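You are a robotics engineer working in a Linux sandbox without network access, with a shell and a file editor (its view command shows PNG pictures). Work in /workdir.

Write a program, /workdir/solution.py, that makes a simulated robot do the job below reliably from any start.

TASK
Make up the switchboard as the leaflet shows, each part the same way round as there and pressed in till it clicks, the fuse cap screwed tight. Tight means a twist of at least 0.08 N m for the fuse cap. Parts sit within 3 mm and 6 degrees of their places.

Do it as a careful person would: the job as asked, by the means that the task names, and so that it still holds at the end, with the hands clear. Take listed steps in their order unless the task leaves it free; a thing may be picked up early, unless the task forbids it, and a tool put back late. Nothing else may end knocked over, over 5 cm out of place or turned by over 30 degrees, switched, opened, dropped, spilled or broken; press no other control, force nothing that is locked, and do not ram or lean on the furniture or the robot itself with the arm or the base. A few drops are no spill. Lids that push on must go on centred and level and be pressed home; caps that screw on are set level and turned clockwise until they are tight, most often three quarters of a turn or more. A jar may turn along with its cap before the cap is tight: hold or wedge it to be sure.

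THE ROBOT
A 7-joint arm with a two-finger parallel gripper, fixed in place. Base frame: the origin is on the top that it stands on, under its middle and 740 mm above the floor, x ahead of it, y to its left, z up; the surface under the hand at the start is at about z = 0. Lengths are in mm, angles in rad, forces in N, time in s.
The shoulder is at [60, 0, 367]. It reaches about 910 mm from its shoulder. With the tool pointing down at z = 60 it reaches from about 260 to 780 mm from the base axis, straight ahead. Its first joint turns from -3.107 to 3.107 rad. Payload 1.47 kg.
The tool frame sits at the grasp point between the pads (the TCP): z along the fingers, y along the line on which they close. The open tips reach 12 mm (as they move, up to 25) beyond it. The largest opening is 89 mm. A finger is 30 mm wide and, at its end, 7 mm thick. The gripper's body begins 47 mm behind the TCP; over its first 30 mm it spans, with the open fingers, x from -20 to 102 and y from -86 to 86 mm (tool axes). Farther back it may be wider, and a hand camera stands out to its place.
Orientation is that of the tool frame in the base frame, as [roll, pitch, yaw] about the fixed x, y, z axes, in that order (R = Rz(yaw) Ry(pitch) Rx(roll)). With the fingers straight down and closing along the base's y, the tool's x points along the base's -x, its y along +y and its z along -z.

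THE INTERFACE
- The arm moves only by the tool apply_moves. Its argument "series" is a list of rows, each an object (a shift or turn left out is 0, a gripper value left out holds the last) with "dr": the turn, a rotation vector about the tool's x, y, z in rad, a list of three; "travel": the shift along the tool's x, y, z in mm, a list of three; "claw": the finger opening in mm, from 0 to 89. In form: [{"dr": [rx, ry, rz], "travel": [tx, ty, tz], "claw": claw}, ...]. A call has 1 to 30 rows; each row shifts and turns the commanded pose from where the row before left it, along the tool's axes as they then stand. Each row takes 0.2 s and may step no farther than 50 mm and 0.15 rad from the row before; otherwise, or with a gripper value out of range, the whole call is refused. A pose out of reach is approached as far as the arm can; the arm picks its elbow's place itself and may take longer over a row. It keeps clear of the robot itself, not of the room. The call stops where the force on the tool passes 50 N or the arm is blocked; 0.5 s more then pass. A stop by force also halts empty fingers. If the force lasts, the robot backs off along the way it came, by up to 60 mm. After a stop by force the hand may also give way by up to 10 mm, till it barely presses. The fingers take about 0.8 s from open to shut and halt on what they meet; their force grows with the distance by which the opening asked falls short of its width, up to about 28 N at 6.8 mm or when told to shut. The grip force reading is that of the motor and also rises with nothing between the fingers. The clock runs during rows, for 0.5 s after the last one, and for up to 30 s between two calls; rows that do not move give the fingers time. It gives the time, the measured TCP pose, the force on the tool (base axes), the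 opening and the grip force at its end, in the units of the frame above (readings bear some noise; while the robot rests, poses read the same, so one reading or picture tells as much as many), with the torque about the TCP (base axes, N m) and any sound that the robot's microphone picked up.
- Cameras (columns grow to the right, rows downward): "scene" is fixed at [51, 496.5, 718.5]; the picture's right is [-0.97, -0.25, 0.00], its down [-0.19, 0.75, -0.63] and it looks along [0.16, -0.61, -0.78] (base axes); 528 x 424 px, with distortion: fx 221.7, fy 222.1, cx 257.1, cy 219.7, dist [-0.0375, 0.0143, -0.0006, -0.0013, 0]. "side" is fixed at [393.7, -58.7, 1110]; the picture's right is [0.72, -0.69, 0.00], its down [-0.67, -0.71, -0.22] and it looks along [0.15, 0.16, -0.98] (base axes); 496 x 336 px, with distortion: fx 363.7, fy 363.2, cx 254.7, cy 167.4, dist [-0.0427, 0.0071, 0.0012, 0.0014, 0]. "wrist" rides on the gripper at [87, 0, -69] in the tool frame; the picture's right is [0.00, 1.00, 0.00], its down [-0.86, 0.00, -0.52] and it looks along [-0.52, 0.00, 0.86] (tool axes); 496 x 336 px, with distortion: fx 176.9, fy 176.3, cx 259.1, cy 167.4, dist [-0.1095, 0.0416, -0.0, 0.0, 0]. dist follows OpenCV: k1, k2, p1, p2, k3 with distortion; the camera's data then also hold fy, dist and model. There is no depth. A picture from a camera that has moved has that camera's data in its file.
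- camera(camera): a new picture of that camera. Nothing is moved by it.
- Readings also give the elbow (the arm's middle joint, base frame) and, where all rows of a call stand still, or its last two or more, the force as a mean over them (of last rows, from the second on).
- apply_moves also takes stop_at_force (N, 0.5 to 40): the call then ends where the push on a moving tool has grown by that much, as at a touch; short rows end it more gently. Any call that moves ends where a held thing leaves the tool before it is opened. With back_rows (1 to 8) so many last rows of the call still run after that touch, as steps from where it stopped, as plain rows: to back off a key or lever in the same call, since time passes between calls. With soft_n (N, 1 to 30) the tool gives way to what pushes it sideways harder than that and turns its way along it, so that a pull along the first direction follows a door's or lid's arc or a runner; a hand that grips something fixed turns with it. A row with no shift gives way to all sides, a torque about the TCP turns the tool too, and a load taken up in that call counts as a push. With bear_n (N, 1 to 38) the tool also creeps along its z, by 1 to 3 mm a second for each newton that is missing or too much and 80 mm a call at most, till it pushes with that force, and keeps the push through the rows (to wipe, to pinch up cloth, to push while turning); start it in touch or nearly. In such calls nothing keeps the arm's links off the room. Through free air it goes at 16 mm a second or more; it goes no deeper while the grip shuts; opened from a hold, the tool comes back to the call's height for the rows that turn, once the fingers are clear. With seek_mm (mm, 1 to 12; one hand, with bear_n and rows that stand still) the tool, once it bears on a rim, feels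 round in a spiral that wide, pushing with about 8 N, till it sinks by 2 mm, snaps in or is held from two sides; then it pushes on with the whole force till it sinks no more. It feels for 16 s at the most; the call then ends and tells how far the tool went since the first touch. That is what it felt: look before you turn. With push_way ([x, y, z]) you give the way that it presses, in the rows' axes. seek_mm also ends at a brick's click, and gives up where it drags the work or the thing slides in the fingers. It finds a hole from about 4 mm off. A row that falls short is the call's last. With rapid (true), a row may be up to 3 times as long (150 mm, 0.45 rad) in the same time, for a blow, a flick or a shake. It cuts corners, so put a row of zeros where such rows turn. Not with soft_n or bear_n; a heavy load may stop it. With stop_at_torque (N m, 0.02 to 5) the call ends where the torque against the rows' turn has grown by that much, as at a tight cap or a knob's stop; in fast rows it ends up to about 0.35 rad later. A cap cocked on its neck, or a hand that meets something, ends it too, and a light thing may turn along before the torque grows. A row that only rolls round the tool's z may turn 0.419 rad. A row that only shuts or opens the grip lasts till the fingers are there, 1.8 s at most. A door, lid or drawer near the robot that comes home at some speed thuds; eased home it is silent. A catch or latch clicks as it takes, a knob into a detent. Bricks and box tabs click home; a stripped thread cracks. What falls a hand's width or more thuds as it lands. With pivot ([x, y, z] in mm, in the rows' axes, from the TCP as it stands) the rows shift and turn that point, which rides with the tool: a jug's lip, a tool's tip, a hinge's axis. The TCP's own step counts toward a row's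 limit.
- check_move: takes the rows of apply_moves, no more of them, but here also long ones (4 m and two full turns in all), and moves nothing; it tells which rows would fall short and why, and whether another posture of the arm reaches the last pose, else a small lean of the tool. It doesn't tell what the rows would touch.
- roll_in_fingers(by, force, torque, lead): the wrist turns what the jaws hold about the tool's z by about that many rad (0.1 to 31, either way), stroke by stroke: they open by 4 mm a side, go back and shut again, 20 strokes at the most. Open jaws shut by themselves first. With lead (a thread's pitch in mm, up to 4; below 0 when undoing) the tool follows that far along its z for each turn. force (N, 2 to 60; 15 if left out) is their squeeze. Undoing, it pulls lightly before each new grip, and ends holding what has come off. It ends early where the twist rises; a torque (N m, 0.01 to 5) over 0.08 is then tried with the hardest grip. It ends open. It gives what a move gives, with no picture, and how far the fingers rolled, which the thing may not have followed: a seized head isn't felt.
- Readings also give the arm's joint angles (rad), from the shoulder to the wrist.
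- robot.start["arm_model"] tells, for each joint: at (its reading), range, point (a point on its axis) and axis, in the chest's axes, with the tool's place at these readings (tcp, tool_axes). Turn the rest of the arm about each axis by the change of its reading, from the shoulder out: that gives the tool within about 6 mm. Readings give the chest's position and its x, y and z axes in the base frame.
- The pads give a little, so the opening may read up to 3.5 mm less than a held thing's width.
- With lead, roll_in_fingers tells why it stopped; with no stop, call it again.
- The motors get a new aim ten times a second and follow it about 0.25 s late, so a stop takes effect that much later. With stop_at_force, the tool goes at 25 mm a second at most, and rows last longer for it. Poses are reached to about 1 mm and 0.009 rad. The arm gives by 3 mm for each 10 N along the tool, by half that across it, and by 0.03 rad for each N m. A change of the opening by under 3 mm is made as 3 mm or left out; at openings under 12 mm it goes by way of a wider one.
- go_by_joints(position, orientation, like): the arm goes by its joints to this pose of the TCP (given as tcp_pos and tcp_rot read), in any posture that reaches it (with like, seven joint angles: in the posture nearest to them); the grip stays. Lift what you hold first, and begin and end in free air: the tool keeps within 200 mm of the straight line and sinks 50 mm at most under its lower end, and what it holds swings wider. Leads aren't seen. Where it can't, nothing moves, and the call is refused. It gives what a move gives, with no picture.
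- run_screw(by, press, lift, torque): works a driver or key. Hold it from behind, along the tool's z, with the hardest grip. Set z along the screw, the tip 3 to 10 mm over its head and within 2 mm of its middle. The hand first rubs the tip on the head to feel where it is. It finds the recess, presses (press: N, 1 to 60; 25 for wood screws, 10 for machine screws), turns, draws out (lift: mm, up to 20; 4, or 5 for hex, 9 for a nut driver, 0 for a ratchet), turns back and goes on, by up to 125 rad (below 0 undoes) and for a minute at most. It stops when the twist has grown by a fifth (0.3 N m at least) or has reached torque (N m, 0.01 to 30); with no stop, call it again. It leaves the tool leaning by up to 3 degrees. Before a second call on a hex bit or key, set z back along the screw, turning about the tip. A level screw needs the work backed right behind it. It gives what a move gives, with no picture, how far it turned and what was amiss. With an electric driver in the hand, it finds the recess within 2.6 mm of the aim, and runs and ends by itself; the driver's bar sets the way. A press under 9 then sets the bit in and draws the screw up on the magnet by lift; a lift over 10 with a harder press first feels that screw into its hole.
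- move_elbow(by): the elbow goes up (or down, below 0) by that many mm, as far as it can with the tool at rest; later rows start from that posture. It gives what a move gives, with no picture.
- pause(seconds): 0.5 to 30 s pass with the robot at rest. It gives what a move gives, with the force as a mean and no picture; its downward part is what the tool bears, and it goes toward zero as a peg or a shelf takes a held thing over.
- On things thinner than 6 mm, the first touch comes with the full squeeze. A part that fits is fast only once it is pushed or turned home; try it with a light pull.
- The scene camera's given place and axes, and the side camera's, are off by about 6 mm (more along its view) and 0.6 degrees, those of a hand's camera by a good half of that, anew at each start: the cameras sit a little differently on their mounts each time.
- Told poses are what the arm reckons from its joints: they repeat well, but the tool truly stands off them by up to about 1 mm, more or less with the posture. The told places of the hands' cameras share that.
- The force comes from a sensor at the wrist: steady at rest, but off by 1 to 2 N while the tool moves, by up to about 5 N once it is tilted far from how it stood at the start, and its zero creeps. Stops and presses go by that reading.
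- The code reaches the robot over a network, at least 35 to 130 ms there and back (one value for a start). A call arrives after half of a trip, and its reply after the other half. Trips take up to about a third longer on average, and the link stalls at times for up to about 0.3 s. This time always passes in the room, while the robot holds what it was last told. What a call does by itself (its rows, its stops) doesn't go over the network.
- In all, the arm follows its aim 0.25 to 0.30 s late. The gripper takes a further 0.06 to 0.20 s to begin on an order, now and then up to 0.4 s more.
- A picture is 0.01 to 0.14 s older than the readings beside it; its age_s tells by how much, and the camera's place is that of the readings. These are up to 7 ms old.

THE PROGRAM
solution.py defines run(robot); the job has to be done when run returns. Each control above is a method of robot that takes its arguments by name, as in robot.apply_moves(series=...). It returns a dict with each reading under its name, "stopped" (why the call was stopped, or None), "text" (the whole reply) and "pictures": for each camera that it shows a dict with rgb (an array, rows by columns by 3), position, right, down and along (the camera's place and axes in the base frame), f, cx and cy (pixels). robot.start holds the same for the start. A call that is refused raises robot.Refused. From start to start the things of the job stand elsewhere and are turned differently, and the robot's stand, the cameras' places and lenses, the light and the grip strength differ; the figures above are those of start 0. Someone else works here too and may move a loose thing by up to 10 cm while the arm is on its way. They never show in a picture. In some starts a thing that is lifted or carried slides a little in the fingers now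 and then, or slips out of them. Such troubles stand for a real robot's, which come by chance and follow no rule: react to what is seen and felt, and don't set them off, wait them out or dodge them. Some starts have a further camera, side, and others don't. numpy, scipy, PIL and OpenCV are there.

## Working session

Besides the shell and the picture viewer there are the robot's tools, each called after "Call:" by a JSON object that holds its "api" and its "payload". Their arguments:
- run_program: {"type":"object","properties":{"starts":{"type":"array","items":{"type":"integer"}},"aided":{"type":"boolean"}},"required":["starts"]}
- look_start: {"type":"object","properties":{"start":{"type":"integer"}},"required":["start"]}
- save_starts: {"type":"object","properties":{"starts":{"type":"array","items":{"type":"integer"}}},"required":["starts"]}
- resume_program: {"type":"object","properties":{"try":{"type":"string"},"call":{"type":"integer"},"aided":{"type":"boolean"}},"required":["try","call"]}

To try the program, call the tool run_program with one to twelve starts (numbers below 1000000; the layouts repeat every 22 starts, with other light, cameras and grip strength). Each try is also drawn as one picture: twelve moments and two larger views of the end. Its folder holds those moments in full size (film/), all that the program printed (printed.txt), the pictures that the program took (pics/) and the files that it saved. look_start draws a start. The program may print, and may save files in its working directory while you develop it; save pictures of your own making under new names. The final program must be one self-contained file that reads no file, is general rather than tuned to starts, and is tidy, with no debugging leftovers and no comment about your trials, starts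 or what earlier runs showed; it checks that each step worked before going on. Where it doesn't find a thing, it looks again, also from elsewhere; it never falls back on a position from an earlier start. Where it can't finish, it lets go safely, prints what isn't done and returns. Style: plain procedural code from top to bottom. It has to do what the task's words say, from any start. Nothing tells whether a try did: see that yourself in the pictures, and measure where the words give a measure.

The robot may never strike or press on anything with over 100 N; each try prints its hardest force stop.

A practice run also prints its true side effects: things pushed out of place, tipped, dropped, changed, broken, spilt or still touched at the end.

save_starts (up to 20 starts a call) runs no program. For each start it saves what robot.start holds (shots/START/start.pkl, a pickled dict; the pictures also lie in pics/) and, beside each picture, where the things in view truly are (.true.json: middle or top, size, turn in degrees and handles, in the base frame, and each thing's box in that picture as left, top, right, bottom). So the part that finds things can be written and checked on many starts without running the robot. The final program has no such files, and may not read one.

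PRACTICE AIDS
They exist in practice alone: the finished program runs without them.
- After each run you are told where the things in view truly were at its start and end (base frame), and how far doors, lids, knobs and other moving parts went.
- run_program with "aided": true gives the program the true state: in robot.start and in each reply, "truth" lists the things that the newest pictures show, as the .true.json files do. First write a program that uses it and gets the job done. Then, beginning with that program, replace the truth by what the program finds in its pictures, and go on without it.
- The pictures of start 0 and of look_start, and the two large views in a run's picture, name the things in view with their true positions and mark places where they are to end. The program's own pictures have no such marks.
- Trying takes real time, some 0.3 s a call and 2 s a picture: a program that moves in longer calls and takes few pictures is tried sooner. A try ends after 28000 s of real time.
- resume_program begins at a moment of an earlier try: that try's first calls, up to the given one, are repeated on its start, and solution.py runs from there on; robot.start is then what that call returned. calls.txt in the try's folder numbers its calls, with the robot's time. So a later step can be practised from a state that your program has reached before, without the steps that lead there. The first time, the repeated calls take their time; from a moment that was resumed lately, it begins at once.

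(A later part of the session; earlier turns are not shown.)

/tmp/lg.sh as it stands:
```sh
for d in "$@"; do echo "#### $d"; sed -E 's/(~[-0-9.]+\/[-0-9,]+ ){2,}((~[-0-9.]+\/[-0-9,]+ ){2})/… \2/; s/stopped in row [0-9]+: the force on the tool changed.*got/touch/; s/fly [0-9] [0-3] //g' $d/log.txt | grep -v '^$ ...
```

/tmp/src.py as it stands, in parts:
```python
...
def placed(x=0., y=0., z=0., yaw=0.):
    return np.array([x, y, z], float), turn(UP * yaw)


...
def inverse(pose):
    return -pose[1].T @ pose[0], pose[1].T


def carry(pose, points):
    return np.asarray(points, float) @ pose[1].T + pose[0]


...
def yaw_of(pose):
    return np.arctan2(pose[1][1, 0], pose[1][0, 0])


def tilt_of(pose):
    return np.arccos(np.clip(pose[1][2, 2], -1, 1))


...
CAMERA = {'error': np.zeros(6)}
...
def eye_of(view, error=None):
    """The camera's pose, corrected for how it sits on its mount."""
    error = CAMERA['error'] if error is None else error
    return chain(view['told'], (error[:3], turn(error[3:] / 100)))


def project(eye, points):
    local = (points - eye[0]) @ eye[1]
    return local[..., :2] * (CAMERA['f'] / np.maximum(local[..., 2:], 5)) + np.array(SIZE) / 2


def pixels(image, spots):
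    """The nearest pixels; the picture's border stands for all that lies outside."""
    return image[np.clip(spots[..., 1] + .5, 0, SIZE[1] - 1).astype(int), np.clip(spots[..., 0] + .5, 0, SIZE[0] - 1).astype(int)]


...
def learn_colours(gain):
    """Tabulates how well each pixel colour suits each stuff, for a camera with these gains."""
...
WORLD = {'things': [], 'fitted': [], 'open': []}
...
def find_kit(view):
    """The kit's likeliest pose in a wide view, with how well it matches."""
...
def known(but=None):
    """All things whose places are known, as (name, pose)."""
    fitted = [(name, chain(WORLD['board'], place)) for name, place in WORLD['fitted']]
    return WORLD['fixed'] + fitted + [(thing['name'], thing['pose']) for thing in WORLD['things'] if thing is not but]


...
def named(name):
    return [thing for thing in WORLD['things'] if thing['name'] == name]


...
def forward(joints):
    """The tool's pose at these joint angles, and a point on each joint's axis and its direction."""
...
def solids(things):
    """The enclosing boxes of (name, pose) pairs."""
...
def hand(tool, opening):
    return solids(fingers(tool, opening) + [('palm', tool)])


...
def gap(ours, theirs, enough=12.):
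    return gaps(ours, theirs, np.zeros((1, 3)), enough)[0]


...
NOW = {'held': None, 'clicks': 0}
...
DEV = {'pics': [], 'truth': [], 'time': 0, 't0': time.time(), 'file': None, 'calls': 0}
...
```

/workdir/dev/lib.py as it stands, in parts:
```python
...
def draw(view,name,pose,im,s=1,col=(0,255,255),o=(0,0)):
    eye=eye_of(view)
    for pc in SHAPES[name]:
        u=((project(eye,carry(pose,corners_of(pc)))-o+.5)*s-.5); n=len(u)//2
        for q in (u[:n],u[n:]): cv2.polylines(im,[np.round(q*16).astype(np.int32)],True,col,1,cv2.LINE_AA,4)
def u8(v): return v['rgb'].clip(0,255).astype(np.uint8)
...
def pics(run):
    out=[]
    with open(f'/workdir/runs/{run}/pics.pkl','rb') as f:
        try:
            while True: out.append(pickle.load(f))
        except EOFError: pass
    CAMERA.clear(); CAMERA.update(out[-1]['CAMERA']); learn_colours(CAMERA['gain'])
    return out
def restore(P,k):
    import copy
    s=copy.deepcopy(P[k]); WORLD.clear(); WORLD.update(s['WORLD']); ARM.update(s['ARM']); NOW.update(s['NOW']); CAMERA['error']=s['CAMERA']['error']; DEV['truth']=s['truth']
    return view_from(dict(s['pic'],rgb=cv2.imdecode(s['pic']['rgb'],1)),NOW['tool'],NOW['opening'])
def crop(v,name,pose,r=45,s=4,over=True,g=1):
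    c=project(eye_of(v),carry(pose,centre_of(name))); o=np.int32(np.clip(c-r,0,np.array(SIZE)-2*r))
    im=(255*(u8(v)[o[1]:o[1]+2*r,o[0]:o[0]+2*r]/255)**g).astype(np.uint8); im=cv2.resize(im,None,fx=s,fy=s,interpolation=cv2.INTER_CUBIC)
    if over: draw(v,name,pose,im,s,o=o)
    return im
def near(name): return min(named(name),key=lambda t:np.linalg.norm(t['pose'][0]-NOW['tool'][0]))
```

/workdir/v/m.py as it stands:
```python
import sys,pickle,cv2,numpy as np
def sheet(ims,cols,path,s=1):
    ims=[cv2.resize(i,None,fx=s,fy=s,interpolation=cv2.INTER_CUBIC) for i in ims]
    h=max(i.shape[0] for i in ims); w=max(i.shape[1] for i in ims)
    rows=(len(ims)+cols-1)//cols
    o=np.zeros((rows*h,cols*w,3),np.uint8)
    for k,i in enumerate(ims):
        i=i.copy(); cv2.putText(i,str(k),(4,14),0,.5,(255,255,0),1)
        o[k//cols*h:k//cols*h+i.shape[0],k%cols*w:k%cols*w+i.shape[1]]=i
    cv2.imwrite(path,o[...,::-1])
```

View /workdir/runs/019_start35/film.png

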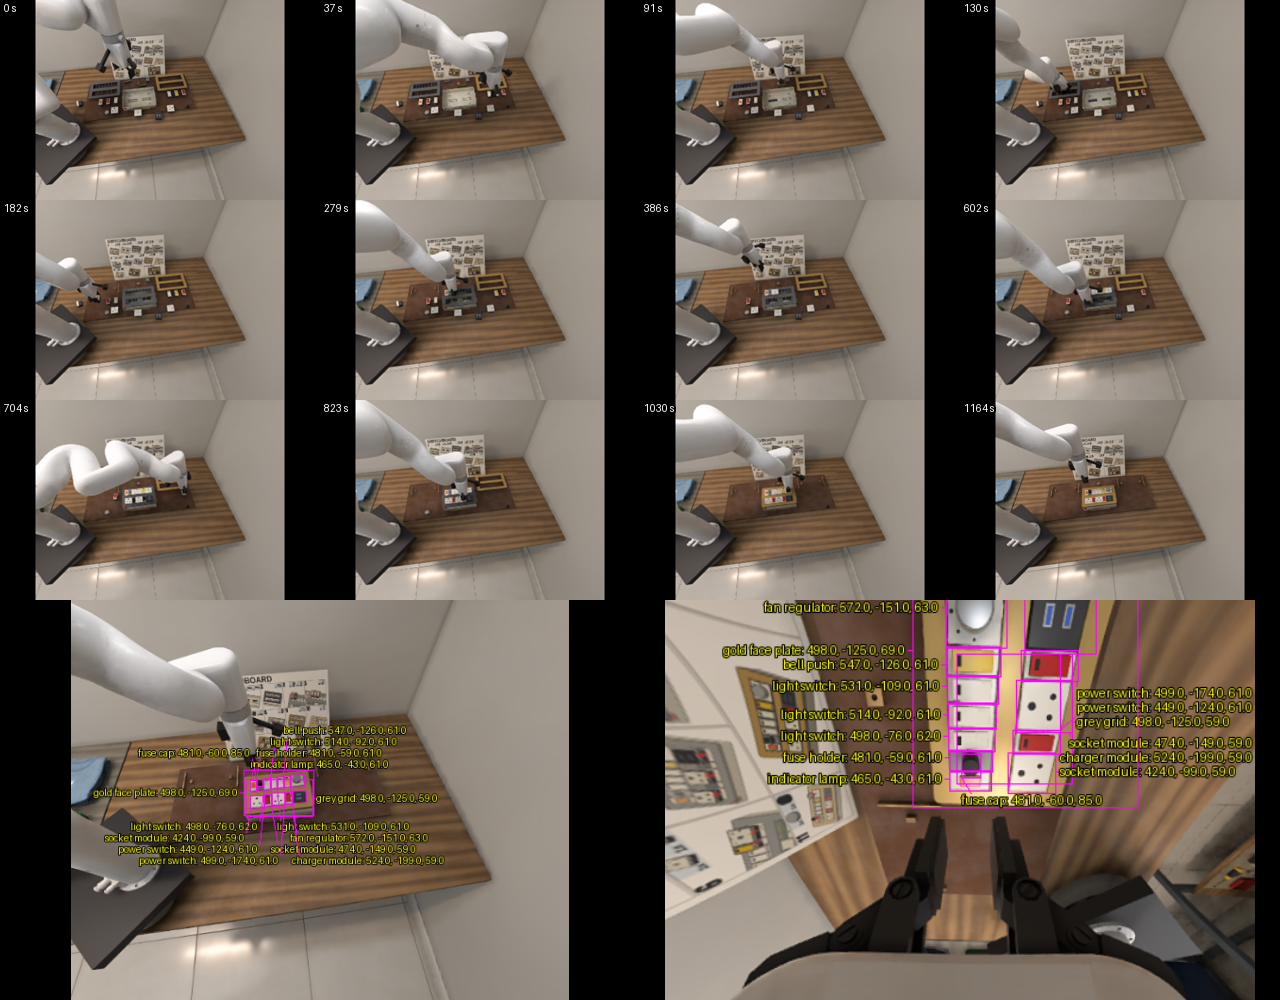

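```bash
cd /workdir; export OMP_NUM_THREADS=1 OPENBLAS_NUM_THREADS=1; cat > /tmp/a.py <<'E'
exec(open('/workdir/dev/lib.py').read())
P=pics('019_start35'); ims=[]
for k in (38,39,40,41):
    v=restore(P,k); print(k,NOW['tool'][0].round(),NOW['tool'][1].T.round(2).tolist(),NOW['joints'].round(2), 'kit',carry(inverse(WORLD['kit']),NOW['tool'][0]).round(), NOW['force'])
    print('  pts',forward(NOW['joints'])[1].round().tolist())
    for n,p in known(): 
        g=gap(hand(NOW['tool'],NOW['opening']),solids([(n,p)]),40)
        if g<40: print('   ',n,round(g,1))
    ims.append(u8(v))
sheet(ims,2,'v/a.png')
E
python3 /tmp/a.py; grep -n -B3 -A6 blocked runs/019_start35/calls.txt | cut -c1-260 | head -50; ls runs/019_start35 runs/019_start35/film
```

```text
38 [198. 213.  79.] [[-0.89, 0.46, 0.0], [0.46, 0.89, 0.0], [-0.0, 0.0, -1.0]] [ 0.96  0.04  0.04  3.    0.01  0.11 -1.68] kit [-451.   27.   79.] [ 0.5  0.1 -0.2]
  pts [[60.0, 0.0, 367.0], [60.0, 0.0, 367.0], [66.0, 9.0, 660.0], [95.0, 53.0, 658.0], [157.0, 149.0, 326.0], [157.0, 149.0, 326.0], [199.0, 213.0, 229.0]]
    stand 12.1
    light switch 34.4
39 [409. 207.  98.] [[-0.14, -0.44, 0.89], [-0.9, 0.42, 0.06], [-0.4, -0.79, -0.46]] [ 0.78  1.02 -0.06  1.39 -0.29  1.79  2.79] kit [-297.  172.   98.] [ 0.6 -0.6 -1. ]
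  pts [[60.0, 0.0, 367.0], [60.0, 0.0, 367.0], [237.0, 176.0, 521.0], [258.0, 193.0, 476.0], [476.0, 382.0, 275.0], [476.0, 382.0, 275.0], [470.0, 325.0, 165.0]]
40 [410. 191.  82.] [[-0.17, -0.22, 0.96], [-0.78, 0.62, 0.0], [-0.6, -0.75, -0.28]] [ 0.74  1.29 -0.13  1.04 -0.18  2.07  2.88] kit [-285.  161.   82.] [ 0.8 -0.7 -0.9]
  pts [[60.0, 0.0, 367.0], [60.0, 0.0, 367.0], [269.0, 189.0, 449.0], [284.0, 193.0, 399.0], [530.0, 372.0, 223.0], [530.0, 372.0, 223.0], [500.0, 304.0, 125.0]]
    mat 36.2
    leaflet 25.0
    light switch 14.6
41 [397. 173. 110.] [[0.63, 0.78, -0.0], [0.78, -0.63, 0.0], [0.0, -0.0, -1.0]] [ 0.46  0.18  0.01  2.58 -0.01  0.38 -0.41] kit [-281.  139.  110.] [0.3 0.  0. ]
  pts [[60.0, 0.0, 367.0], [60.0, 0.0, 367.0], [106.0, 23.0, 655.0], [152.0, 47.0, 646.0], [329.0, 138.0, 357.0], [329.0, 138.0, 357.0], [396.0, 174.0, 260.0]]
runs/019_start35:
calls.txt
film
film.png
log.txt
pics
pics.pkl
printed.txt
solution.py
step0.pkl
step1.pkl
step10.pkl
step11.pkl
step12.pkl
step13.pkl
step14.pkl
step15.pkl
step16.pkl
step17.pkl
step18.pkl
step2.pkl
step3.pkl
step4.pkl
step5.pkl
step6.pkl
step7.pkl
step8.pkl
step9.pkl

runs/019_start35/film:
00_0s.png
01_37s.png
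02_91s.png
03_130s.png
04_182s.png
05_279s.png
06_386s.png
07_602s.png
08_704s.png
09_823s.png
10_1030s.png
11_1164s.png
```

View /workdir/v/a.png

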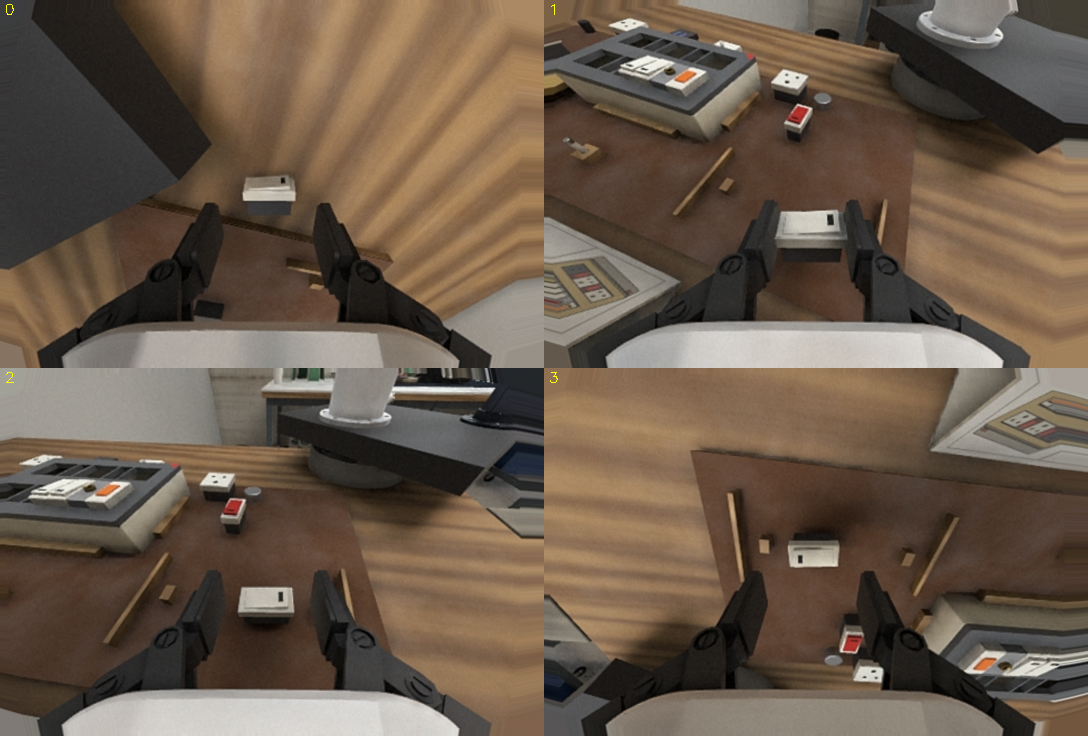

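```bash
cd /workdir; export OMP_NUM_THREADS=1 OPENBLAS_NUM_THREADS=1; cat > /tmp/a.py <<'E'
exec(open('/workdir/dev/lib.py').read())
P=pics('019_start35'); ims=[]
v=restore(P,47); t=near('fan regulator'); ims.append(crop(v,t['name'],t['pose'],75,3,False))
print(carry(inverse(WORLD['kit']),t['pose'][0]),(WORLD['kit'][1].T@NOW['tool'][1]).T.round(2))
v=restore(P,66); t=near('power switch'); ims.append(crop(v,t['name'],t['pose'],75,3)); print(carry(inverse(WORLD['kit']),t['pose'][0]),t['options'])
print([(x['name'],x['centre']) for x in DEV['truth'] if 'power' in x['name']])
P=pics('019_start30')
for k in (43,71):
    v=restore(P,k); t=min(WORLD['things'],key=lambda t:np.linalg.norm(t['pose'][0]-NOW['tool'][0])); ims.append(crop(v,t['name'],t['pose'],75,3,k>50)); print(t['name'],carry(inverse(WORLD['kit']),t['pose'][0]),(WORLD['kit'][1].T@NOW['tool'][1]).T.round(2))
    print([(x['name'],x['centre']) for x in DEV['truth'] if 'power' in x['name']],t['pose'][0])
sheet(ims,2,'v/a.png')
E
python3 /tmp/a.py;  W=200 bash /tmp/lg.sh runs/019_start30 | grep -B4 -A3 -E 'grasp False|\{\}'
```

```text
[ -15.98597667 -114.20850995   11.952595  ] [[ 1.   -0.03 -0.  ]
 [-0.03 -1.    0.  ]
 [-0.   -0.   -1.  ]]
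[-218.0088107     5.44985272   12.45725254] {'power switch': (np.float32(1.7911568), (array([347.25143594,  33.3939827 ,  12.45721001]), array([[ 7.05013672e-01,  7.09193713e-01, -5.00503794e-06],
       [-7.09193712e-01,  7.05013671e-01, -4.83303806e-05],
       [-3.07469819e-05,  3.76231206e-05,  9.99999999e-01]])))}
[('power switch', [405.0, 22.0, 30.0]), ('power switch', [731.0, -350.0, 30.0])]
light switch [-154.82732671   20.18830384   12.53205038] [[ 0.05  1.   -0.  ]
 [ 1.   -0.05 -0.  ]
 [-0.   -0.   -1.  ]]
[('power switch', [274.0, 273.0, 30.0]), ('power switch', [862.0, 240.0, 30.0])] [335.06807136 233.96296155  12.53259271]
power switch [-217.94454551    5.73423715   12.17539197] [[ 1. -0.  0.]
 [-0. -1. -0.]
 [ 0.  0. -1.]]
[('power switch', [274.0, 273.0, 30.0]), ('power switch', [862.0, 240.0, 30.0])] [271.96430902 219.45025855  12.17595908]
camera [ 5.26  5.9  -6.82 -0.43 -0.99 -0.32] [0.99 0.98 0.97] 19
grid -254,127 t0 | face plate 255,126 t0 | fuse 0,150 t0 | socket 307,-139 t20 | socket -157,-64 t0 | fan regulator -246,-72 t0 | charger 134,-137 t0 | power switch -217,5 t0 | knob -319,-71 t0 | ligh
== 0 neutral bar t=40.9 real 84
take neutral bar stage 0 cost 0.6 lean 0 open 29
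#12 inspect neutral bar {}
hunt neutral bar
#13 #14 #15 take neutral bar stage 0 cost 0.5 lean 0 open 40
#16 inspect neutral bar {'neutral bar': 1.3, 'earth bar': 1.25}
--
== 7 light switch t=347.4 real 611
take light switch fit cost 0.6 lean 0 open 55
#43 inspect light switch {'light switch': 1.7}
    moved 0.7 0.7° t0 true light switch e[0.5 0.4] yaw -1 tilt 0 foot 12
grasp False [-0.2 -0.1 19.1] 54.7 of 45.0
take light switch fit cost 1.0 lean 0 open 51
#44 inspect light switch {'light switch': 1.75}
    moved 0.9 0.7° t0 true light switch e[-0.3 -0. ] yaw 0 tilt 0 foot 12
--
#62 grip 0.67 0.66  [-0.7  0.1 -0.2] [-0. -1.  0.] board 0.85 [ 0.4 -0.2] -0.14 floor -1.5 probe 20.5 True seek 2.1 [-0.1 -0. ] … ~3.1/-6,-2,16 ~2.2/-6,-2,19 click
#63      true socket module e[-0.7 -0.3] yaw -0 tilt 0 foot 43
== 12 charger t=590.9 real 920
take charger fit cost -0.2 lean 0 open 62
#64 inspect charger {}
hunt charger
#65 #66 #67 take charger fit cost -0.2 lean 0 open 62
#68 inspect charger {'charger': 1.48}
--
#69 grip 0.74 0.74  [-0.3  0.6  0.4] [-0.  1.  1.] board 0.78 [ 0.6 -0.4] -0.03 floor -1.5 probe 20.0 True seek 1.5 [-1.7 -0.2] … ~2.5/-5,-2,15 ~1.5/-4,-1,16 click
#70      true charger module e[ 1.1 -0.4] yaw 0 tilt 0 foot 43
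== 13 power switch t=657.4 real 1067
take power switch fit cost 2.0 lean 0 open 62
#71 inspect power switch {}
take power switch stage 0 cost 1.4 lean 45 open 40
#72 inspect power switch {'power switch': 1.37}
    moved 1.2 0.1° t0 true power switch e[0.8 1. ] yaw -0 tilt 0 foot 12
```

View /workdir/v/a.png

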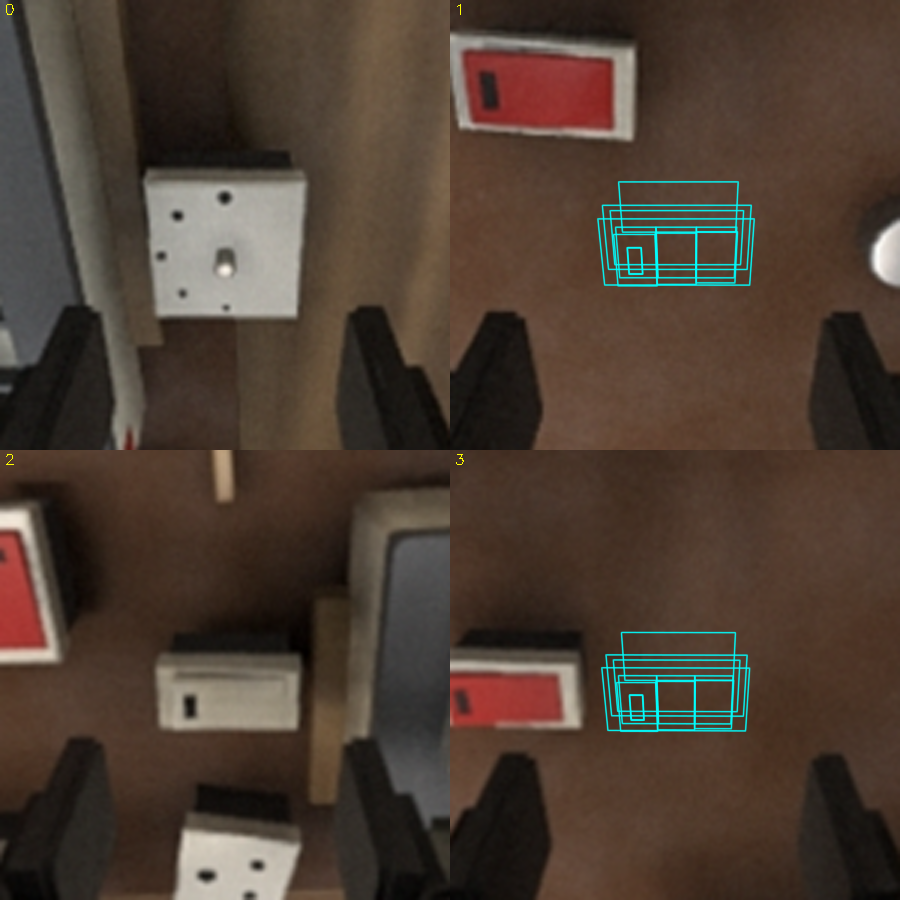

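```bash
cd /workdir; W=230 bash /tmp/lg.sh runs/019_start31 | sed -n '/== 14/,/== 15/p;/== 17/,/== 18/p'; W=230 bash /tmp/lg.sh runs/019_start40 | sed -n '/== 12/,/== 15/p'; W=200 bash /tmp/lg.sh runs/019_start33 | sed -n '/== 14/,/== 15/p;/== 18/,$p'
```

```text
== 14 power switch t=747.3 real 1300
#80 #81 inspect power switch {'power switch': 1.59}
    moved 3.8 7.4° t21 true power switch e[-2.5  0.6] yaw 1 tilt 22 foot -2
take power switch stage 0 cost 0.4 lean 21 open 40
#82 inspect power switch {'power switch': 1.37}
    moved 2.1 1.9° t20 true power switch e[-1.8  0.2] yaw 1 tilt 22 foot -2
grasp True [-0.3  0.1 -0.2] 22.8 of 23.0
#83 grip 0.01 0.09  [-6.8  0.4  0.5] [ 0. -2. -0.] set down [-0.3 -1.2  0.4] touch
#84 inspect power switch {'power switch': 1.67}
    moved 0.2 0.2° t0 true power switch e[-0.4  0.2] yaw -1 tilt 0 foot 0
take power switch fit cost 2.0 lean 0 open 62
#85 inspect power switch {}
hunt power switch
#86 #87 #88 closer [  91. -183.    7.]
#89 #90 take power switch fit cost 2.0 lean 0 open 62
#91 inspect power switch {'power switch': 1.53}
    moved 0.2 0.5° t0 true power switch e[-1.1  0.4] yaw -0 tilt 0 foot 0
grasp True [-0.2 -0.4  0.4] 44.9 of 45.0
#92 grip 0.55 0.56  [-0.9 -0.2  1.7] [0. 1. 0.] board 0.81 [2.5 0.7] 0.11 floor 7.0 probe 21.7 True seek 14.4 [-1.9  0.1] … ~0.5/-2,-0,6 ~-0.2/-1,1,7 no click
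thumb … ~7.8/-4,1,15 ~2.9/-2,0,10 click
thumb lift -0.1
#93 board 0.89 [3.  0.8] 0.06 #94      true power switch e[1.3 0.2] yaw 0 tilt 2 foot 43
== 15 face plate t=856.3 real 1511
== 17 knob t=928.7 real 1622
take knob stage 0 cost 2.0 lean 36 open 46
#102 inspect knob {}
hunt knob
#103 #104 #105 take knob stage 0 cost 2.0 lean 36 open 57
#106 inspect knob {}
hunt knob
#107 #108 #109 take knob stage 0 cost 2.0 lean 36 open 57
#110 inspect knob {}
hunt knob
#111 #112 #113 #114 inspect knob {'knob': 1.57}
    moved 13.5 54.5° t0
take knob stage 0 cost 2.0 lean 36 open 57
#115 inspect knob {'knob': 1.37}
    moved 0.4 2.6° t0
grasp True [-0.9  0.2  0.2] 29.6 of 29.6
#116 grip 0.56 0.58  [ 0.  -0.  -0.6] [ 0. -1. -0.] set down [ 0.3 -0.8 -0.1] touch
#117 inspect knob {'knob': 1.66}
    moved 1.0 4.0° t0
take knob fit cost -0.3 lean 0 open 57
#118 inspect knob {'knob': 1.64}
    moved 0.6 1.5° t0
grasp True [ 0.5  0.1 -0.8] 29.6 of 29.6
#119 grip 0.49 0.60  [-2.1 -0.5  2.7] [-1.  3. -0.] board 0.80 [0.7 1.9] -0.13 floor -1.5 probe 7.2 True seek 1.5 [-0.1  0.9] thumb … ~3.8/-4,1,16 ~2.7/-6,1,18 click
thumb lift -0.3
#120      true fan regulator e[-1.1  1.3] yaw -0 tilt 0 foot 43
== 18 fuse cap t=1062.2 real 1773
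== 12 charger t=667.8 real 1138
#71 #72 inspect charger {'charger': 1.7}
    moved 1.4 0.9° t18 true charger module e[-1.1 -1.1] yaw 180 tilt 18 foot -2
take charger stage 0 cost 0.3 lean 12 open 63
#73 inspect charger {'charger': 1.66}
    moved 0.3 0.5° t17 true charger module e[-1.1 -1.2] yaw 180 tilt 18 foot -2
grasp True [-0.3  0.5 -0.5] 46.5 of 46.5
#74 grip 0.34 0.42  [-2.8  0.6  3.7] [-0.  2.  0.] set down [0.6 0.1 2.7] touch
#75 inspect charger {'charger': 1.38}
    moved 1.0 0.1° t0 true charger module e[-0.3 -0.2] yaw -180 tilt 0 foot 0
take charger fit cost -0.2 lean 0 open 62
#76 inspect charger {'charger': 1.74}
    moved 1.5 0.1° t0 true charger module e[-1.7 -0.6] yaw -180 tilt 0 foot 0
grasp True [0.4 0.1 0.3] 44.8 of 45.0
[stop: the held thing left the tool; the commanded pose is now the measured one] [heard: thud] LOST charger 0.0
hunt charger
#77 #78 #79 #80 #81 inspect charger {'charger': 1.37}
    moved 2.2 0.9° t84 true charger module e[-0.  -1.2] yaw -0 tilt 85 foot 10
take charger stage 5 cost 0.9 lean 9 open 73
#82 inspect charger {'charger': 1.49}
    moved 0.7 0.3° t84 true charger module e[-0.2 -0.9] yaw 2 tilt 85 foot 10
grasp True [ 0.2 -0.3  0.4] 45.2 of 45.0
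#83 grip 0.66 0.71  [-2.4 -0.2  0.3] [-1. -1.  1.] set down [-0.1 -0.3  1.3] touch
#84 inspect charger {'charger': 1.74}
    moved 0.9 0.7° t0 true charger module e[-0.6 -0.5] yaw -0 tilt 0 foot 0
take charger fit cost -0.2 lean 0 open 62
#85 inspect charger {'charger': 1.69}
    moved 1.0 0.0° t0 true charger module e[-0.9 -1.4] yaw -0 tilt 0 foot 0
grasp True [-0.2 -0.3  0. ] 44.8 of 45.0
[stop: stopped in row 3: the held thing left the tool; the commanded pose is now the measured one] LOST charger 22.5
hunt charger
#86 #87 #88 take charger fit cost -0.2 lean 0 open 62
#89 inspect charger {'charger': 1.68}
    moved 1.0 0.4° t0 true charger module e[-0.8 -1.9] yaw -180 tilt 0 foot 0
grasp True [0.2 0.3 1.3] 44.8 of 45.0
#90 grip 0.65 0.72  [-1.9  0.1  2.5] [ 0. -2.  1.] board 0.96 [-0.1  0.4] 0.03 floor -1.5 probe 22.5 True seek 4.9 [0.4 0.2] … ~5.3/-3,1,11 ~3.9/-6,3,14 click
#91      true charger module e[-1.5 -1.1] yaw 180 tilt 0 foot 43
== 13 power switch t=835.9 real 1441
take power switch fit cost 2.1 lean 0 open 62
#92 inspect power switch {'power switch': 1.65}
    moved 0.9 0.4° t0 true power switch e[-0.7 -1. ] yaw -1 tilt 0 foot 12
grasp True [1.2 0.5 0.3] 45.2 of 45.0
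#93 grip 0.59 0.60  [-0.1 -1.3  0.7] [-0.  1. -0.] board 0.64 [-0.1  0.9] -0.10 floor 7.0 probe 16.9 False … ~0.7/-2,0,5 ~0.1/-2,1,7 no click
thumb … ~7.5/-5,-0,16 ~3.0/-2,0,9 click
thumb lift -0.0
#94 board 0.97 [0.7 0.8] -0.06 #95      true power switch e[-1.1 -1.4] yaw -0 tilt 1 foot 44
== 14 power switch t=883.3 real 1536
take power switch stage 0 cost 0.3 lean 9 open 62
#96 inspect power switch {'power switch': 1.62}
    moved 0.7 0.1° t0 true power switch e[-1.9 -0.8] yaw -1 tilt 0 foot 12
grasp True [-0.3 -0.6  0.5] 44.8 of 45.0
#97 grip 0.49 0.51  [-2.1  1.1  0.9] [-0. -2.  0.] set down [ 0.7 -0.2  0.5] touch
#98 inspect power switch {'power switch': 1.52}
    moved 1.3 0.4° t0 true power switch e[-0.9 -0.5] yaw 0 tilt 0 foot 0
take power switch fit cost 2.2 lean 0 open 62
#99 inspect power switch {'power switch': 1.58}
    moved 0.5 0.4° t0 true power switch e[-1.3 -0.4] yaw -0 tilt 0 foot 0
grasp True [ 0.3 -0.6  0. ] 45.2 of 45.0
#100 grip 0.34 0.34  [ 0.4  0.8 -0.4] [-1. -1. -1.] board 0.69 [0.6 1.5] -0.13 floor 7.5 probe 23.8 True seek 16.8 [ 1.1 -0.3] … ~1.4/-4,1,14 ~-1.5/-3,1,11 no click
thumb ~4.8/-3,1,7 ~4.0/-4,1,10 ~2.4/-2,0,10 click
thumb lift -0.6
#101 board 0.96 [1.  0.9] -0.16 #102      true power switch e[-1.1 -1.5] yaw -0 tilt 0 foot 43
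== 15 face plate t=956.9 real 1647
== 14 power switch t=669.5 real 1081
#71 #72 inspect power switch {'power switch': 1.65}
    moved 0.1 0.5° t83 true power switch e[-2.3  1.8] yaw -4 tilt 85 foot -2
take power switch stage 90 cost 6.1 lean 45 open 73
#73 inspect power switch {'power switch': 1.64}
    moved 1.5 3.9° t87 true power switch e[-2.8  2.7] yaw -12 tilt 85 foot -2
grasp True [ 0.6  0.5 -0.7] 50.4 of 45.0
#74 #75 inspect power switch {'power switch': 1.64}
    moved 0.9 5.0° t82 true power switch e[-1.9  1.1] yaw -8 tilt 85 foot -2
take power switch stage 90 cost 8.1 lean 45 open 73
#76 inspect power switch {'power switch': 1.64}
    moved 2.0 5.6° t88 true power switch e[-2.6  2.4] yaw -26 tilt 85 foot -2
grasp True [-0.   1.5 -0.2] 50.4 of 45.0
#77 #78 inspect power switch {'power switch': 1.65}
    moved 1.9 5.2° t83 true power switch e[-1.6  2. ] yaw -3 tilt 85 foot -2
take power switch stage 90 cost 10.0 lean 45 open 73
#79 inspect power switch {'power switch': 1.63}
    moved 2.6 7.1° t90 true power switch e[-2.6  3.5] yaw -146 tilt 85 foot -2
grasp True [ 0.  -0.2  0.4] 50.4 of 45.0
#80 #81 inspect power switch {'power switch': 1.66}
    moved 1.7 7.4° t83 true power switch e[-2.4  1.7] yaw -3 tilt 85 foot -2
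take power switch stage 90 cost 6.3 lean 36 open 73
#82 inspect power switch {'power switch': 1.64}
    moved 2.8 0.8° t82 true power switch e[-1.6  2.1] yaw -3 tilt 85 foot -2
grasp True [ 0.2 -0.   0.8] 46.8 of 45.0
#83 grip -0.06 0.05  [12.3 -0.1 -9.7] [-1. -1.  2.] set down [0.5 0.3 1.5] touch
#84 inspect power switch {'power switch': 1.61}
    moved 8.8 19.2° t82 true power switch e[-0.2  3.8] yaw -6 tilt 85 foot -2
#85 #86 inspect power switch {'power switch': 1.65}
    moved 2.0 2.2° t82 true power switch e[-0.2  2.4] yaw 8 tilt 85 foot -2
take power switch stage 0 cost 0.7 lean 18 open 62
#87 inspect power switch {'power switch': 1.58}
    moved 5.0 14.9° t97 true power switch e[-0.7  5.5] yaw -180 tilt 85 foot -2
#88 #89 inspect power switch {'power switch': 1.64}
    moved 4.7 14.8° t82 true power switch e[-0.4  2.6] yaw 4 tilt 85 foot -2
take power switch stage 0 cost 0.7 lean 18 open 62
#90 inspect power switch {'power switch': 1.59}
    moved 4.4 13.4° t96 true power switch e[-0.9  5.5] yaw 178 tilt 85 foot -2
#91 #92 inspect power switch {'power switch': 1.64}
    moved 4.6 13.3° t83 true power switch e[-0.6  2.5] yaw 1 tilt 85 foot -2
take power switch stage 0 cost 0.7 lean 18 open 62
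#93 inspect power switch {'power switch': 1.59}
    moved 2.6 8.2° t91 true power switch e[-1.   4.3] yaw 169 tilt 85 foot -2
grasp True [0.2 0.  1. ] 45.2 of 45.0
#94 grip 0.54 0.62  [0.  1.  2.9] [-1.  6.  1.] set down [-0.6  0.   0.5] touch
#95 inspect power switch {'power switch': 1.73}
    moved 1.8 0.5° t0 true power switch e[-0.2 -0.5] yaw -0 tilt 0 foot 0
take power switch fit cost 2.1 lean 0 open 62
#96 inspect power switch {'power switch': 1.41}
    moved 1.3 0.0° t0 true power switch e[-0.4  0.7] yaw -0 tilt 0 foot 0
grasp True [-0.2 -0.   1.1] 45.2 of 45.0
#97 grip 0.60 0.61  [-1.1  0.9  0.9] [ 0.  0. -0.] board 0.98 [ 0.8 -0.2] -0.32 floor 6.5 probe 20.3 True seek 13.6 [-0.2  0.5] … ~0.6/0,2,6 ~0.3/-0,2,7 no click
thumb … ~4.5/-2,3,10 ~2.8/-1,2,10 click
thumb lift -0.2
#98 board 0.90 [2.5 0. ] -0.12 #99      true power switch e[ 1.4 -0.5] yaw -0 tilt 1 foot 43
== 15 face plate t=912.5 real 1485
== 18 fuse cap t=1066.7 real 1712
#113 #114 inspect fuse cap {'fuse cap': 1.65}
    moved 1.3 2.5° t88
take fuse cap stage 28 cost 4.3 lean 36 open 24
#115 inspect fuse cap {'fuse cap': 1.64}
    moved 0.8 3.3° t89
#116 #117 inspect fuse cap {'fuse cap': 1.64}
    moved 0.2 1.1° t89
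take fuse cap stage 90 cost 4.8 lean 0 open 46
#118 inspect fuse cap {'fuse cap': 1.62}
    moved 1.2 0.8° t88
grasp True [-1.4 -0.4  1.1] 18.1 of 18.0
#119 grip 0.65 0.69  [-0.3  0.5 -0.8] [-0. -3.  1.] set down [0.3 0.3 0.9] touch
#120 inspect fuse cap {'fuse cap': 1.65}
    moved 2.7 2.9° t87
#121 #122 inspect fuse cap {'fuse cap': 1.73}
    moved 1.6 3.1° t89
take fuse cap stage 28 cost 2.4 lean 0 open 46
#123 inspect fuse cap {'fuse cap': 1.64}
    moved 0.8 0.4° t89
grasp True [ 0.2 -0.1  0.2] 18.8 of 18.8
#124 grip 0.69 0.70  [-1.8  0.5  1.1] [0. 3. 0.] set down [-0.  -0.1 -0.5] touch
#125 inspect fuse cap {'fuse cap': 1.5}
    moved 19.2 180.0° t179
#126 #127 inspect fuse cap {'fuse cap': 1.41}
    moved 0.9 1.4° t179
take fuse cap stage 90 cost 7.5 lean 27 open 46
#128 inspect fuse cap {'fuse cap': 1.56}
    moved 0.2 1.1° t179
grasp True [ 0.3 -0.5  0.6] 18.8 of 18.8
#129 grip 0.78 0.82  [-2.5  0.3  0.8] [0. 0. 0.] set down [-0.4  0.1 -0.6] touch
#130 inspect fuse cap {'fuse cap': 1.81}
    moved 1.7 5.9° t86
#131 #132 inspect fuse cap {'fuse cap': 1.76}
    moved 1.3 1.6° t87
take fuse cap stage 28 cost 2.4 lean 0 open 46
#133 inspect fuse cap {'fuse cap': 1.73}
    moved 0.1 2.1° t88
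grasp True [-0.6 -0.5  0.4] 19.2 of 18.8
#134 grip 0.80 0.82  [-2.6  0.5  1.3] [0. 1. 0.] set down [ 0.1 -0.1 -0.1] touch
#135 inspect fuse cap {'fuse cap': 1.72}
    moved 3.6 1.6° t0
take fuse cap fit cost -0.2 lean 0 open 46
#136 inspect fuse cap {'fuse cap': 1.73}
    moved 0.6 0.9° t0
grasp True [-0.2  0.1 -0.9] 18.8 of 18.8
#137 grip 0.74 0.77  [-1.9  0.9  1.2] [0. 2. 0.] board 0.73 [ 0.3 -0.5] 0.03 floor 0.0 probe 3.4 True : 12.008 strokes: 6 [ 298.1 -281.3  104.5]
[stop: the twist at the wrist rose to the torque asked for] : 0.541 strokes: 2 stopped: the twist at the wrist rose to the torque asked for [ 298.6 -281.4  104.2]
#138      true fuse holder e[-0.8 -1.1] yaw 0 tilt 1 foot 43
END t=1310 real 2057
```

```bash
cd /workdir; export OMP_NUM_THREADS=1 OPENBLAS_NUM_THREADS=1; grep -h 'kit match' runs/01[5-9]*/log.txt | awk '{print $1,int($4)}' | tr '\n' ';'; cat > /tmp/a.py <<'E'
exec(open('/workdir/dev/lib.py').read())
P=pics('019_start34'); ims=[]
print(CAMERA['gain'])
for k in (0,1,3):
    v=restore(P,k); m,kit=find_kit(v); print(m,kit[0],yaw_of(kit)); im=u8(v); draw(v,'box',kit,im); draw(v,'mat',kit,im); ims.append(im)
P=pics('019_start31')
v=restore(P,102); t=near('knob'); im=u8(v); draw(v,'knob',t['pose'],im); ims.append(im)
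sheet(ims,2,'v/a.png')
E
python3 /tmp/a.py
```

```text
#0 64;#0 83;#0 81;#0 80;#0 82;#0 73;#0 78;#0 79;#0 60;#0 78;#0 73;#0 83;#0 70;#0 73;#0 75;#0 72;#0 27;#1 15;#2 0;#3 26;#4 0;#0 85;#0 89;#0 69;[1.73913043 1.7593985  1.80487805]
27.083954 [559.95586993 168.61704602   0.        ] 0.23551970546694131
15.065798 [ 363.87810557 -253.92343986    0.        ] 3.0960383116832624
27.924131 [ 226.14926168 -640.00824032    0.        ] -2.469610149081495
```

View /workdir/v/a.png

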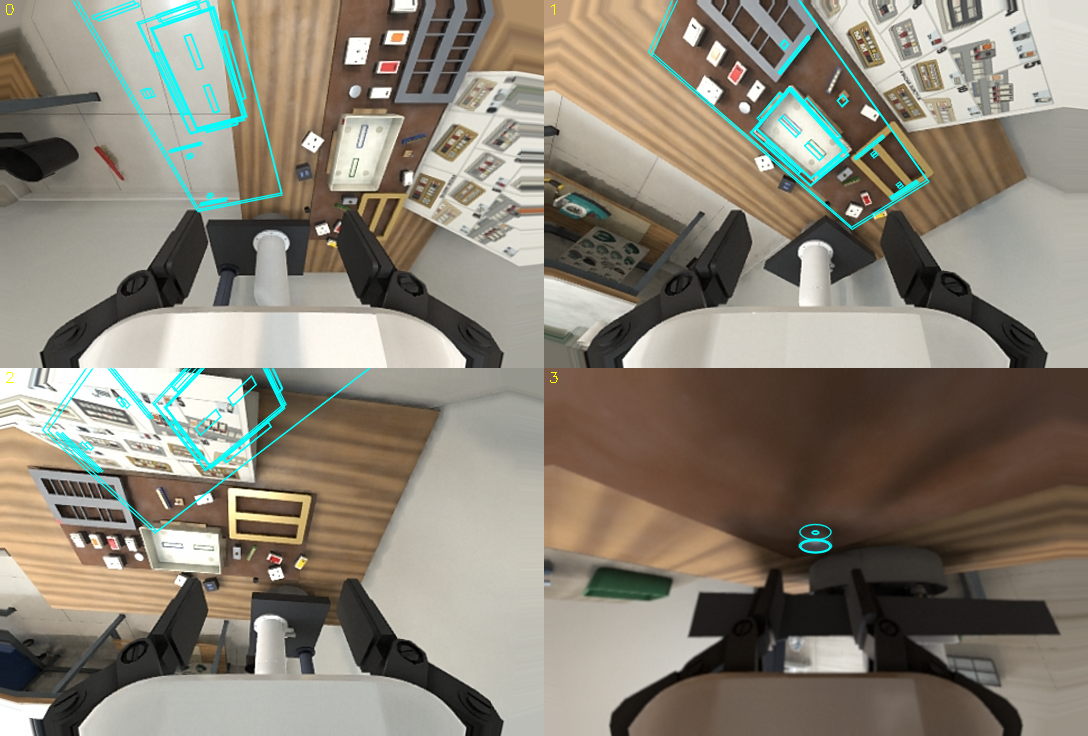

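```bash
cd /workdir; export OMP_NUM_THREADS=1 OPENBLAS_NUM_THREADS=1; grep -h '^camera' runs/01[5-9]*/log.txt | sed 's/.*\] \[/[/' | tr '\n' ';'; cat > /tmp/a.py <<'E'
exec(open('/workdir/dev/lib.py').read())
P=pics('019_start31'); ims=[]
for k in (102,103,104,106,108,110,112,114,115):
    v=restore(P,k); 
    if named('knob'): t=near('knob'); print(k,carry(inverse(WORLD['kit']),t['pose'][0]).round(),t['pose'][0].round(),round(np.degrees(tilt_of(t['pose']))),NOW['tool'][0].round())
    ims.append(crop(v,'knob',t['pose'],90,2,g=.7))
sheet(ims,3,'v/a.png')
E
python3 /tmp/a.py
```

```text
[0.75 0.76 0.8 ] 19;[1.03 1.   1.02] 19;[1.01 1.01 1.01] 19;[1.01 0.99 0.96] 19;[1.2  1.19 1.21] 19;[1.06 1.04 1.02] 19;[1.02 0.99 0.98] 19;[0.92 0.93 1.  ] 19;[0.84 0.83 0.83] 19;[1.09 1.07 1.05] 19;[0.78 0.79 0.82] 19;[1.   0.94 0.92] 19;[0.99 0.98 0.97] 19;[1.03 0.99 0.98] 19;[1.01 1.02 1.03] 19;[1.14 1.03 0.96] 19;[0.93 0.9  0.93] 19;102 [-319.  -73.   12.] [149. 121.  12.] 0 [182. 126.  84.]
106 [-319.  -72.   12.] [150. 121.  12.] 0 [183. 124.  84.]
110 [-319.  -72.   12.] [150. 120.  12.] 0 [183. 124.  84.]
114 [-321.  -80.   23.] [143. 116.  23.] 54 [201. 128. 146.]
115 [-319.  -72.   12.] [150. 121.  12.] 0 [183. 122.  84.]
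```

View /workdir/v/a.png

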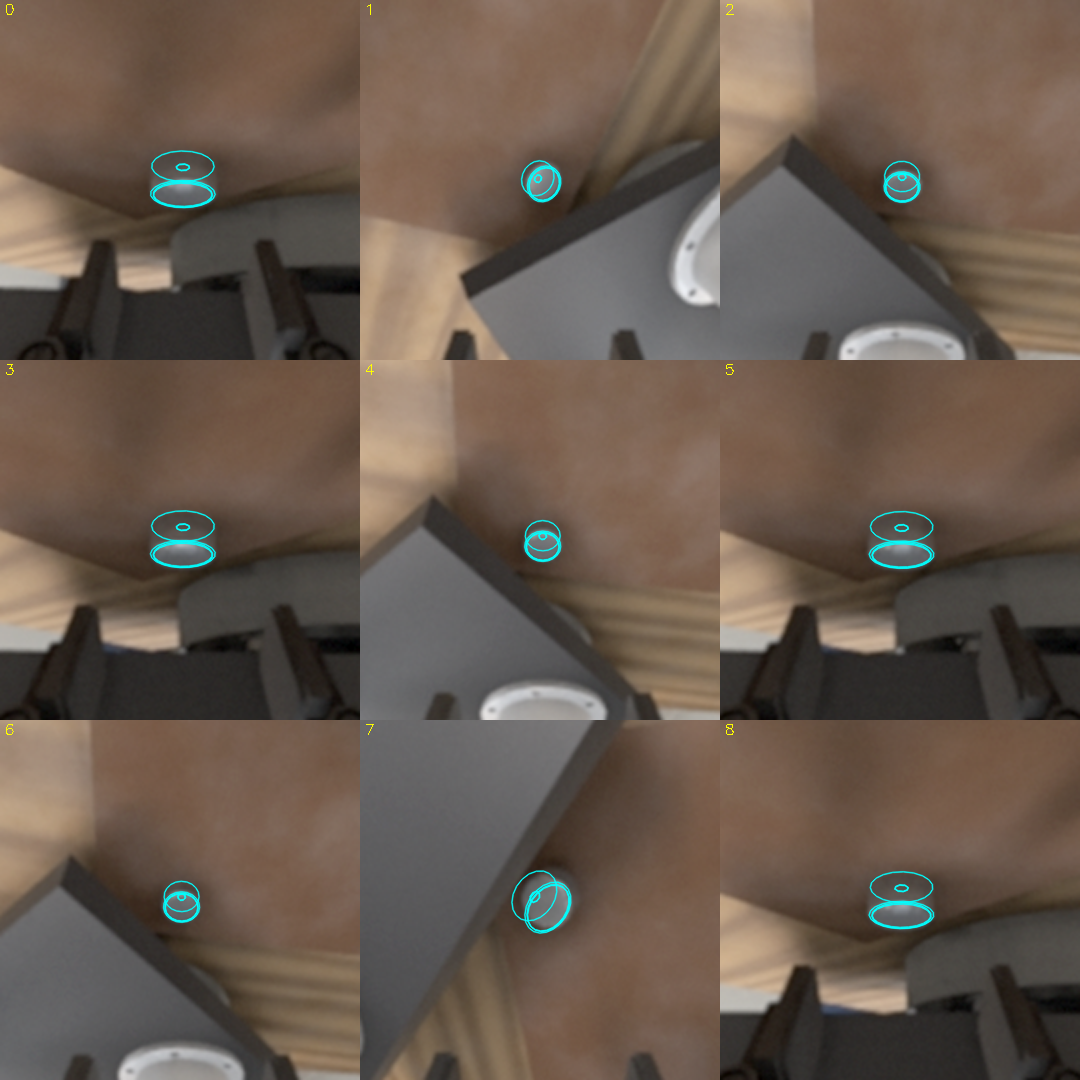

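```bash
cd /workdir; export OMP_NUM_THREADS=1 OPENBLAS_NUM_THREADS=1; cat > /tmp/a.py <<'E'
exec(open('/workdir/dev/lib.py').read())
def ortho(views,kit,x0=-1000,x1=1000,y0=-450,y1=600,s=4):
    x,y=np.meshgrid(np.arange(x0,x1,s),np.arange(y1,y0,-s)); p=carry(kit,np.dstack([x,y,0*x])); out=np.zeros(x.shape+(3,),np.uint8); best=np.zeros(x.shape)
    for v in views:
        e=eye_of(v); u=project(e,p); ok=pixels(v['free'],u)&(((p-e[0])@e[1])[...,2]>10)&(u[...,0]>0)&(u[...,0]<543)&(u[...,1]>0); w=ok/np.linalg.norm(p-e[0],axis=2); m=w>best
        out[m]=pixels(u8(v),u)[m]; best=np.maximum(best,w)
    for yy in (300,400,500): out[int((y1-yy)/s),::6]=(0,255,255)
    for xx in (-800,-600,600,800): out[::6,int((xx-x0)/s)]=(0,255,255)
    return out
ims=[]
P=pics('019_start34'); ims.append(ortho([restore(P,k) for k in range(5)],placed(360,-264,0,np.pi)))
for r in (22,25,31,35,43):
    P=pics('019_start%d'%r); V=[restore(P,k) for k in (0,1,3,5,6,10,11,12)]; ims.append(ortho(V[:-1],WORLD['kit']))
sheet(ims,2,'v/a.png')
for r in sorted(glob.glob('runs/019_*'))[::2]+['runs/019_start34']:
    P=pics(r[5:]); g=CAMERA['gain']; v=restore(P,0); palm=np.median(cv2.imdecode(P[0]['pic']['rgb'],1)[305:330,200:320].reshape(-1,3),0)/(138,133,123); out=[]
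    for l in (.7,.85,1,1.2):
        learn_colours(palm/palm.mean()*l); out.append(int(find_kit(v)[0]))
    print(r,g.round(2),palm.round(2),out)
E
time python3 /tmp/a.py
```

```text
runs/019_start22 [0.92 0.93 1.  ] [0.88 0.87 0.93] [2, 62, 60, 55]
runs/019_start25 [1.09 1.07 1.05] [1.25 1.22 1.23] [4, 71, 76, 70]
runs/019_start28 [1.   0.94 0.92] [0.99 0.93 0.91] [13, 73, 73, 65]
runs/019_start31 [1.05 1.04 1.06] [0.99 0.99 1.02] [-9, 74, 73, 71]
runs/019_start34 [1.74 1.76 1.8 ] [1.74 1.76 1.8 ] [-3, -5, 83, 84]
runs/019_start40 [1.14 1.03 0.96] [1.15 1.05 0.96] [-10, 72, 84, 83]
runs/019_start34 [1.74 1.76 1.8 ] [1.74 1.76 1.8 ] [-3, -5, 84, 84]
real	0m46.285s
user	0m44.189s
sys	0m0.445s
```

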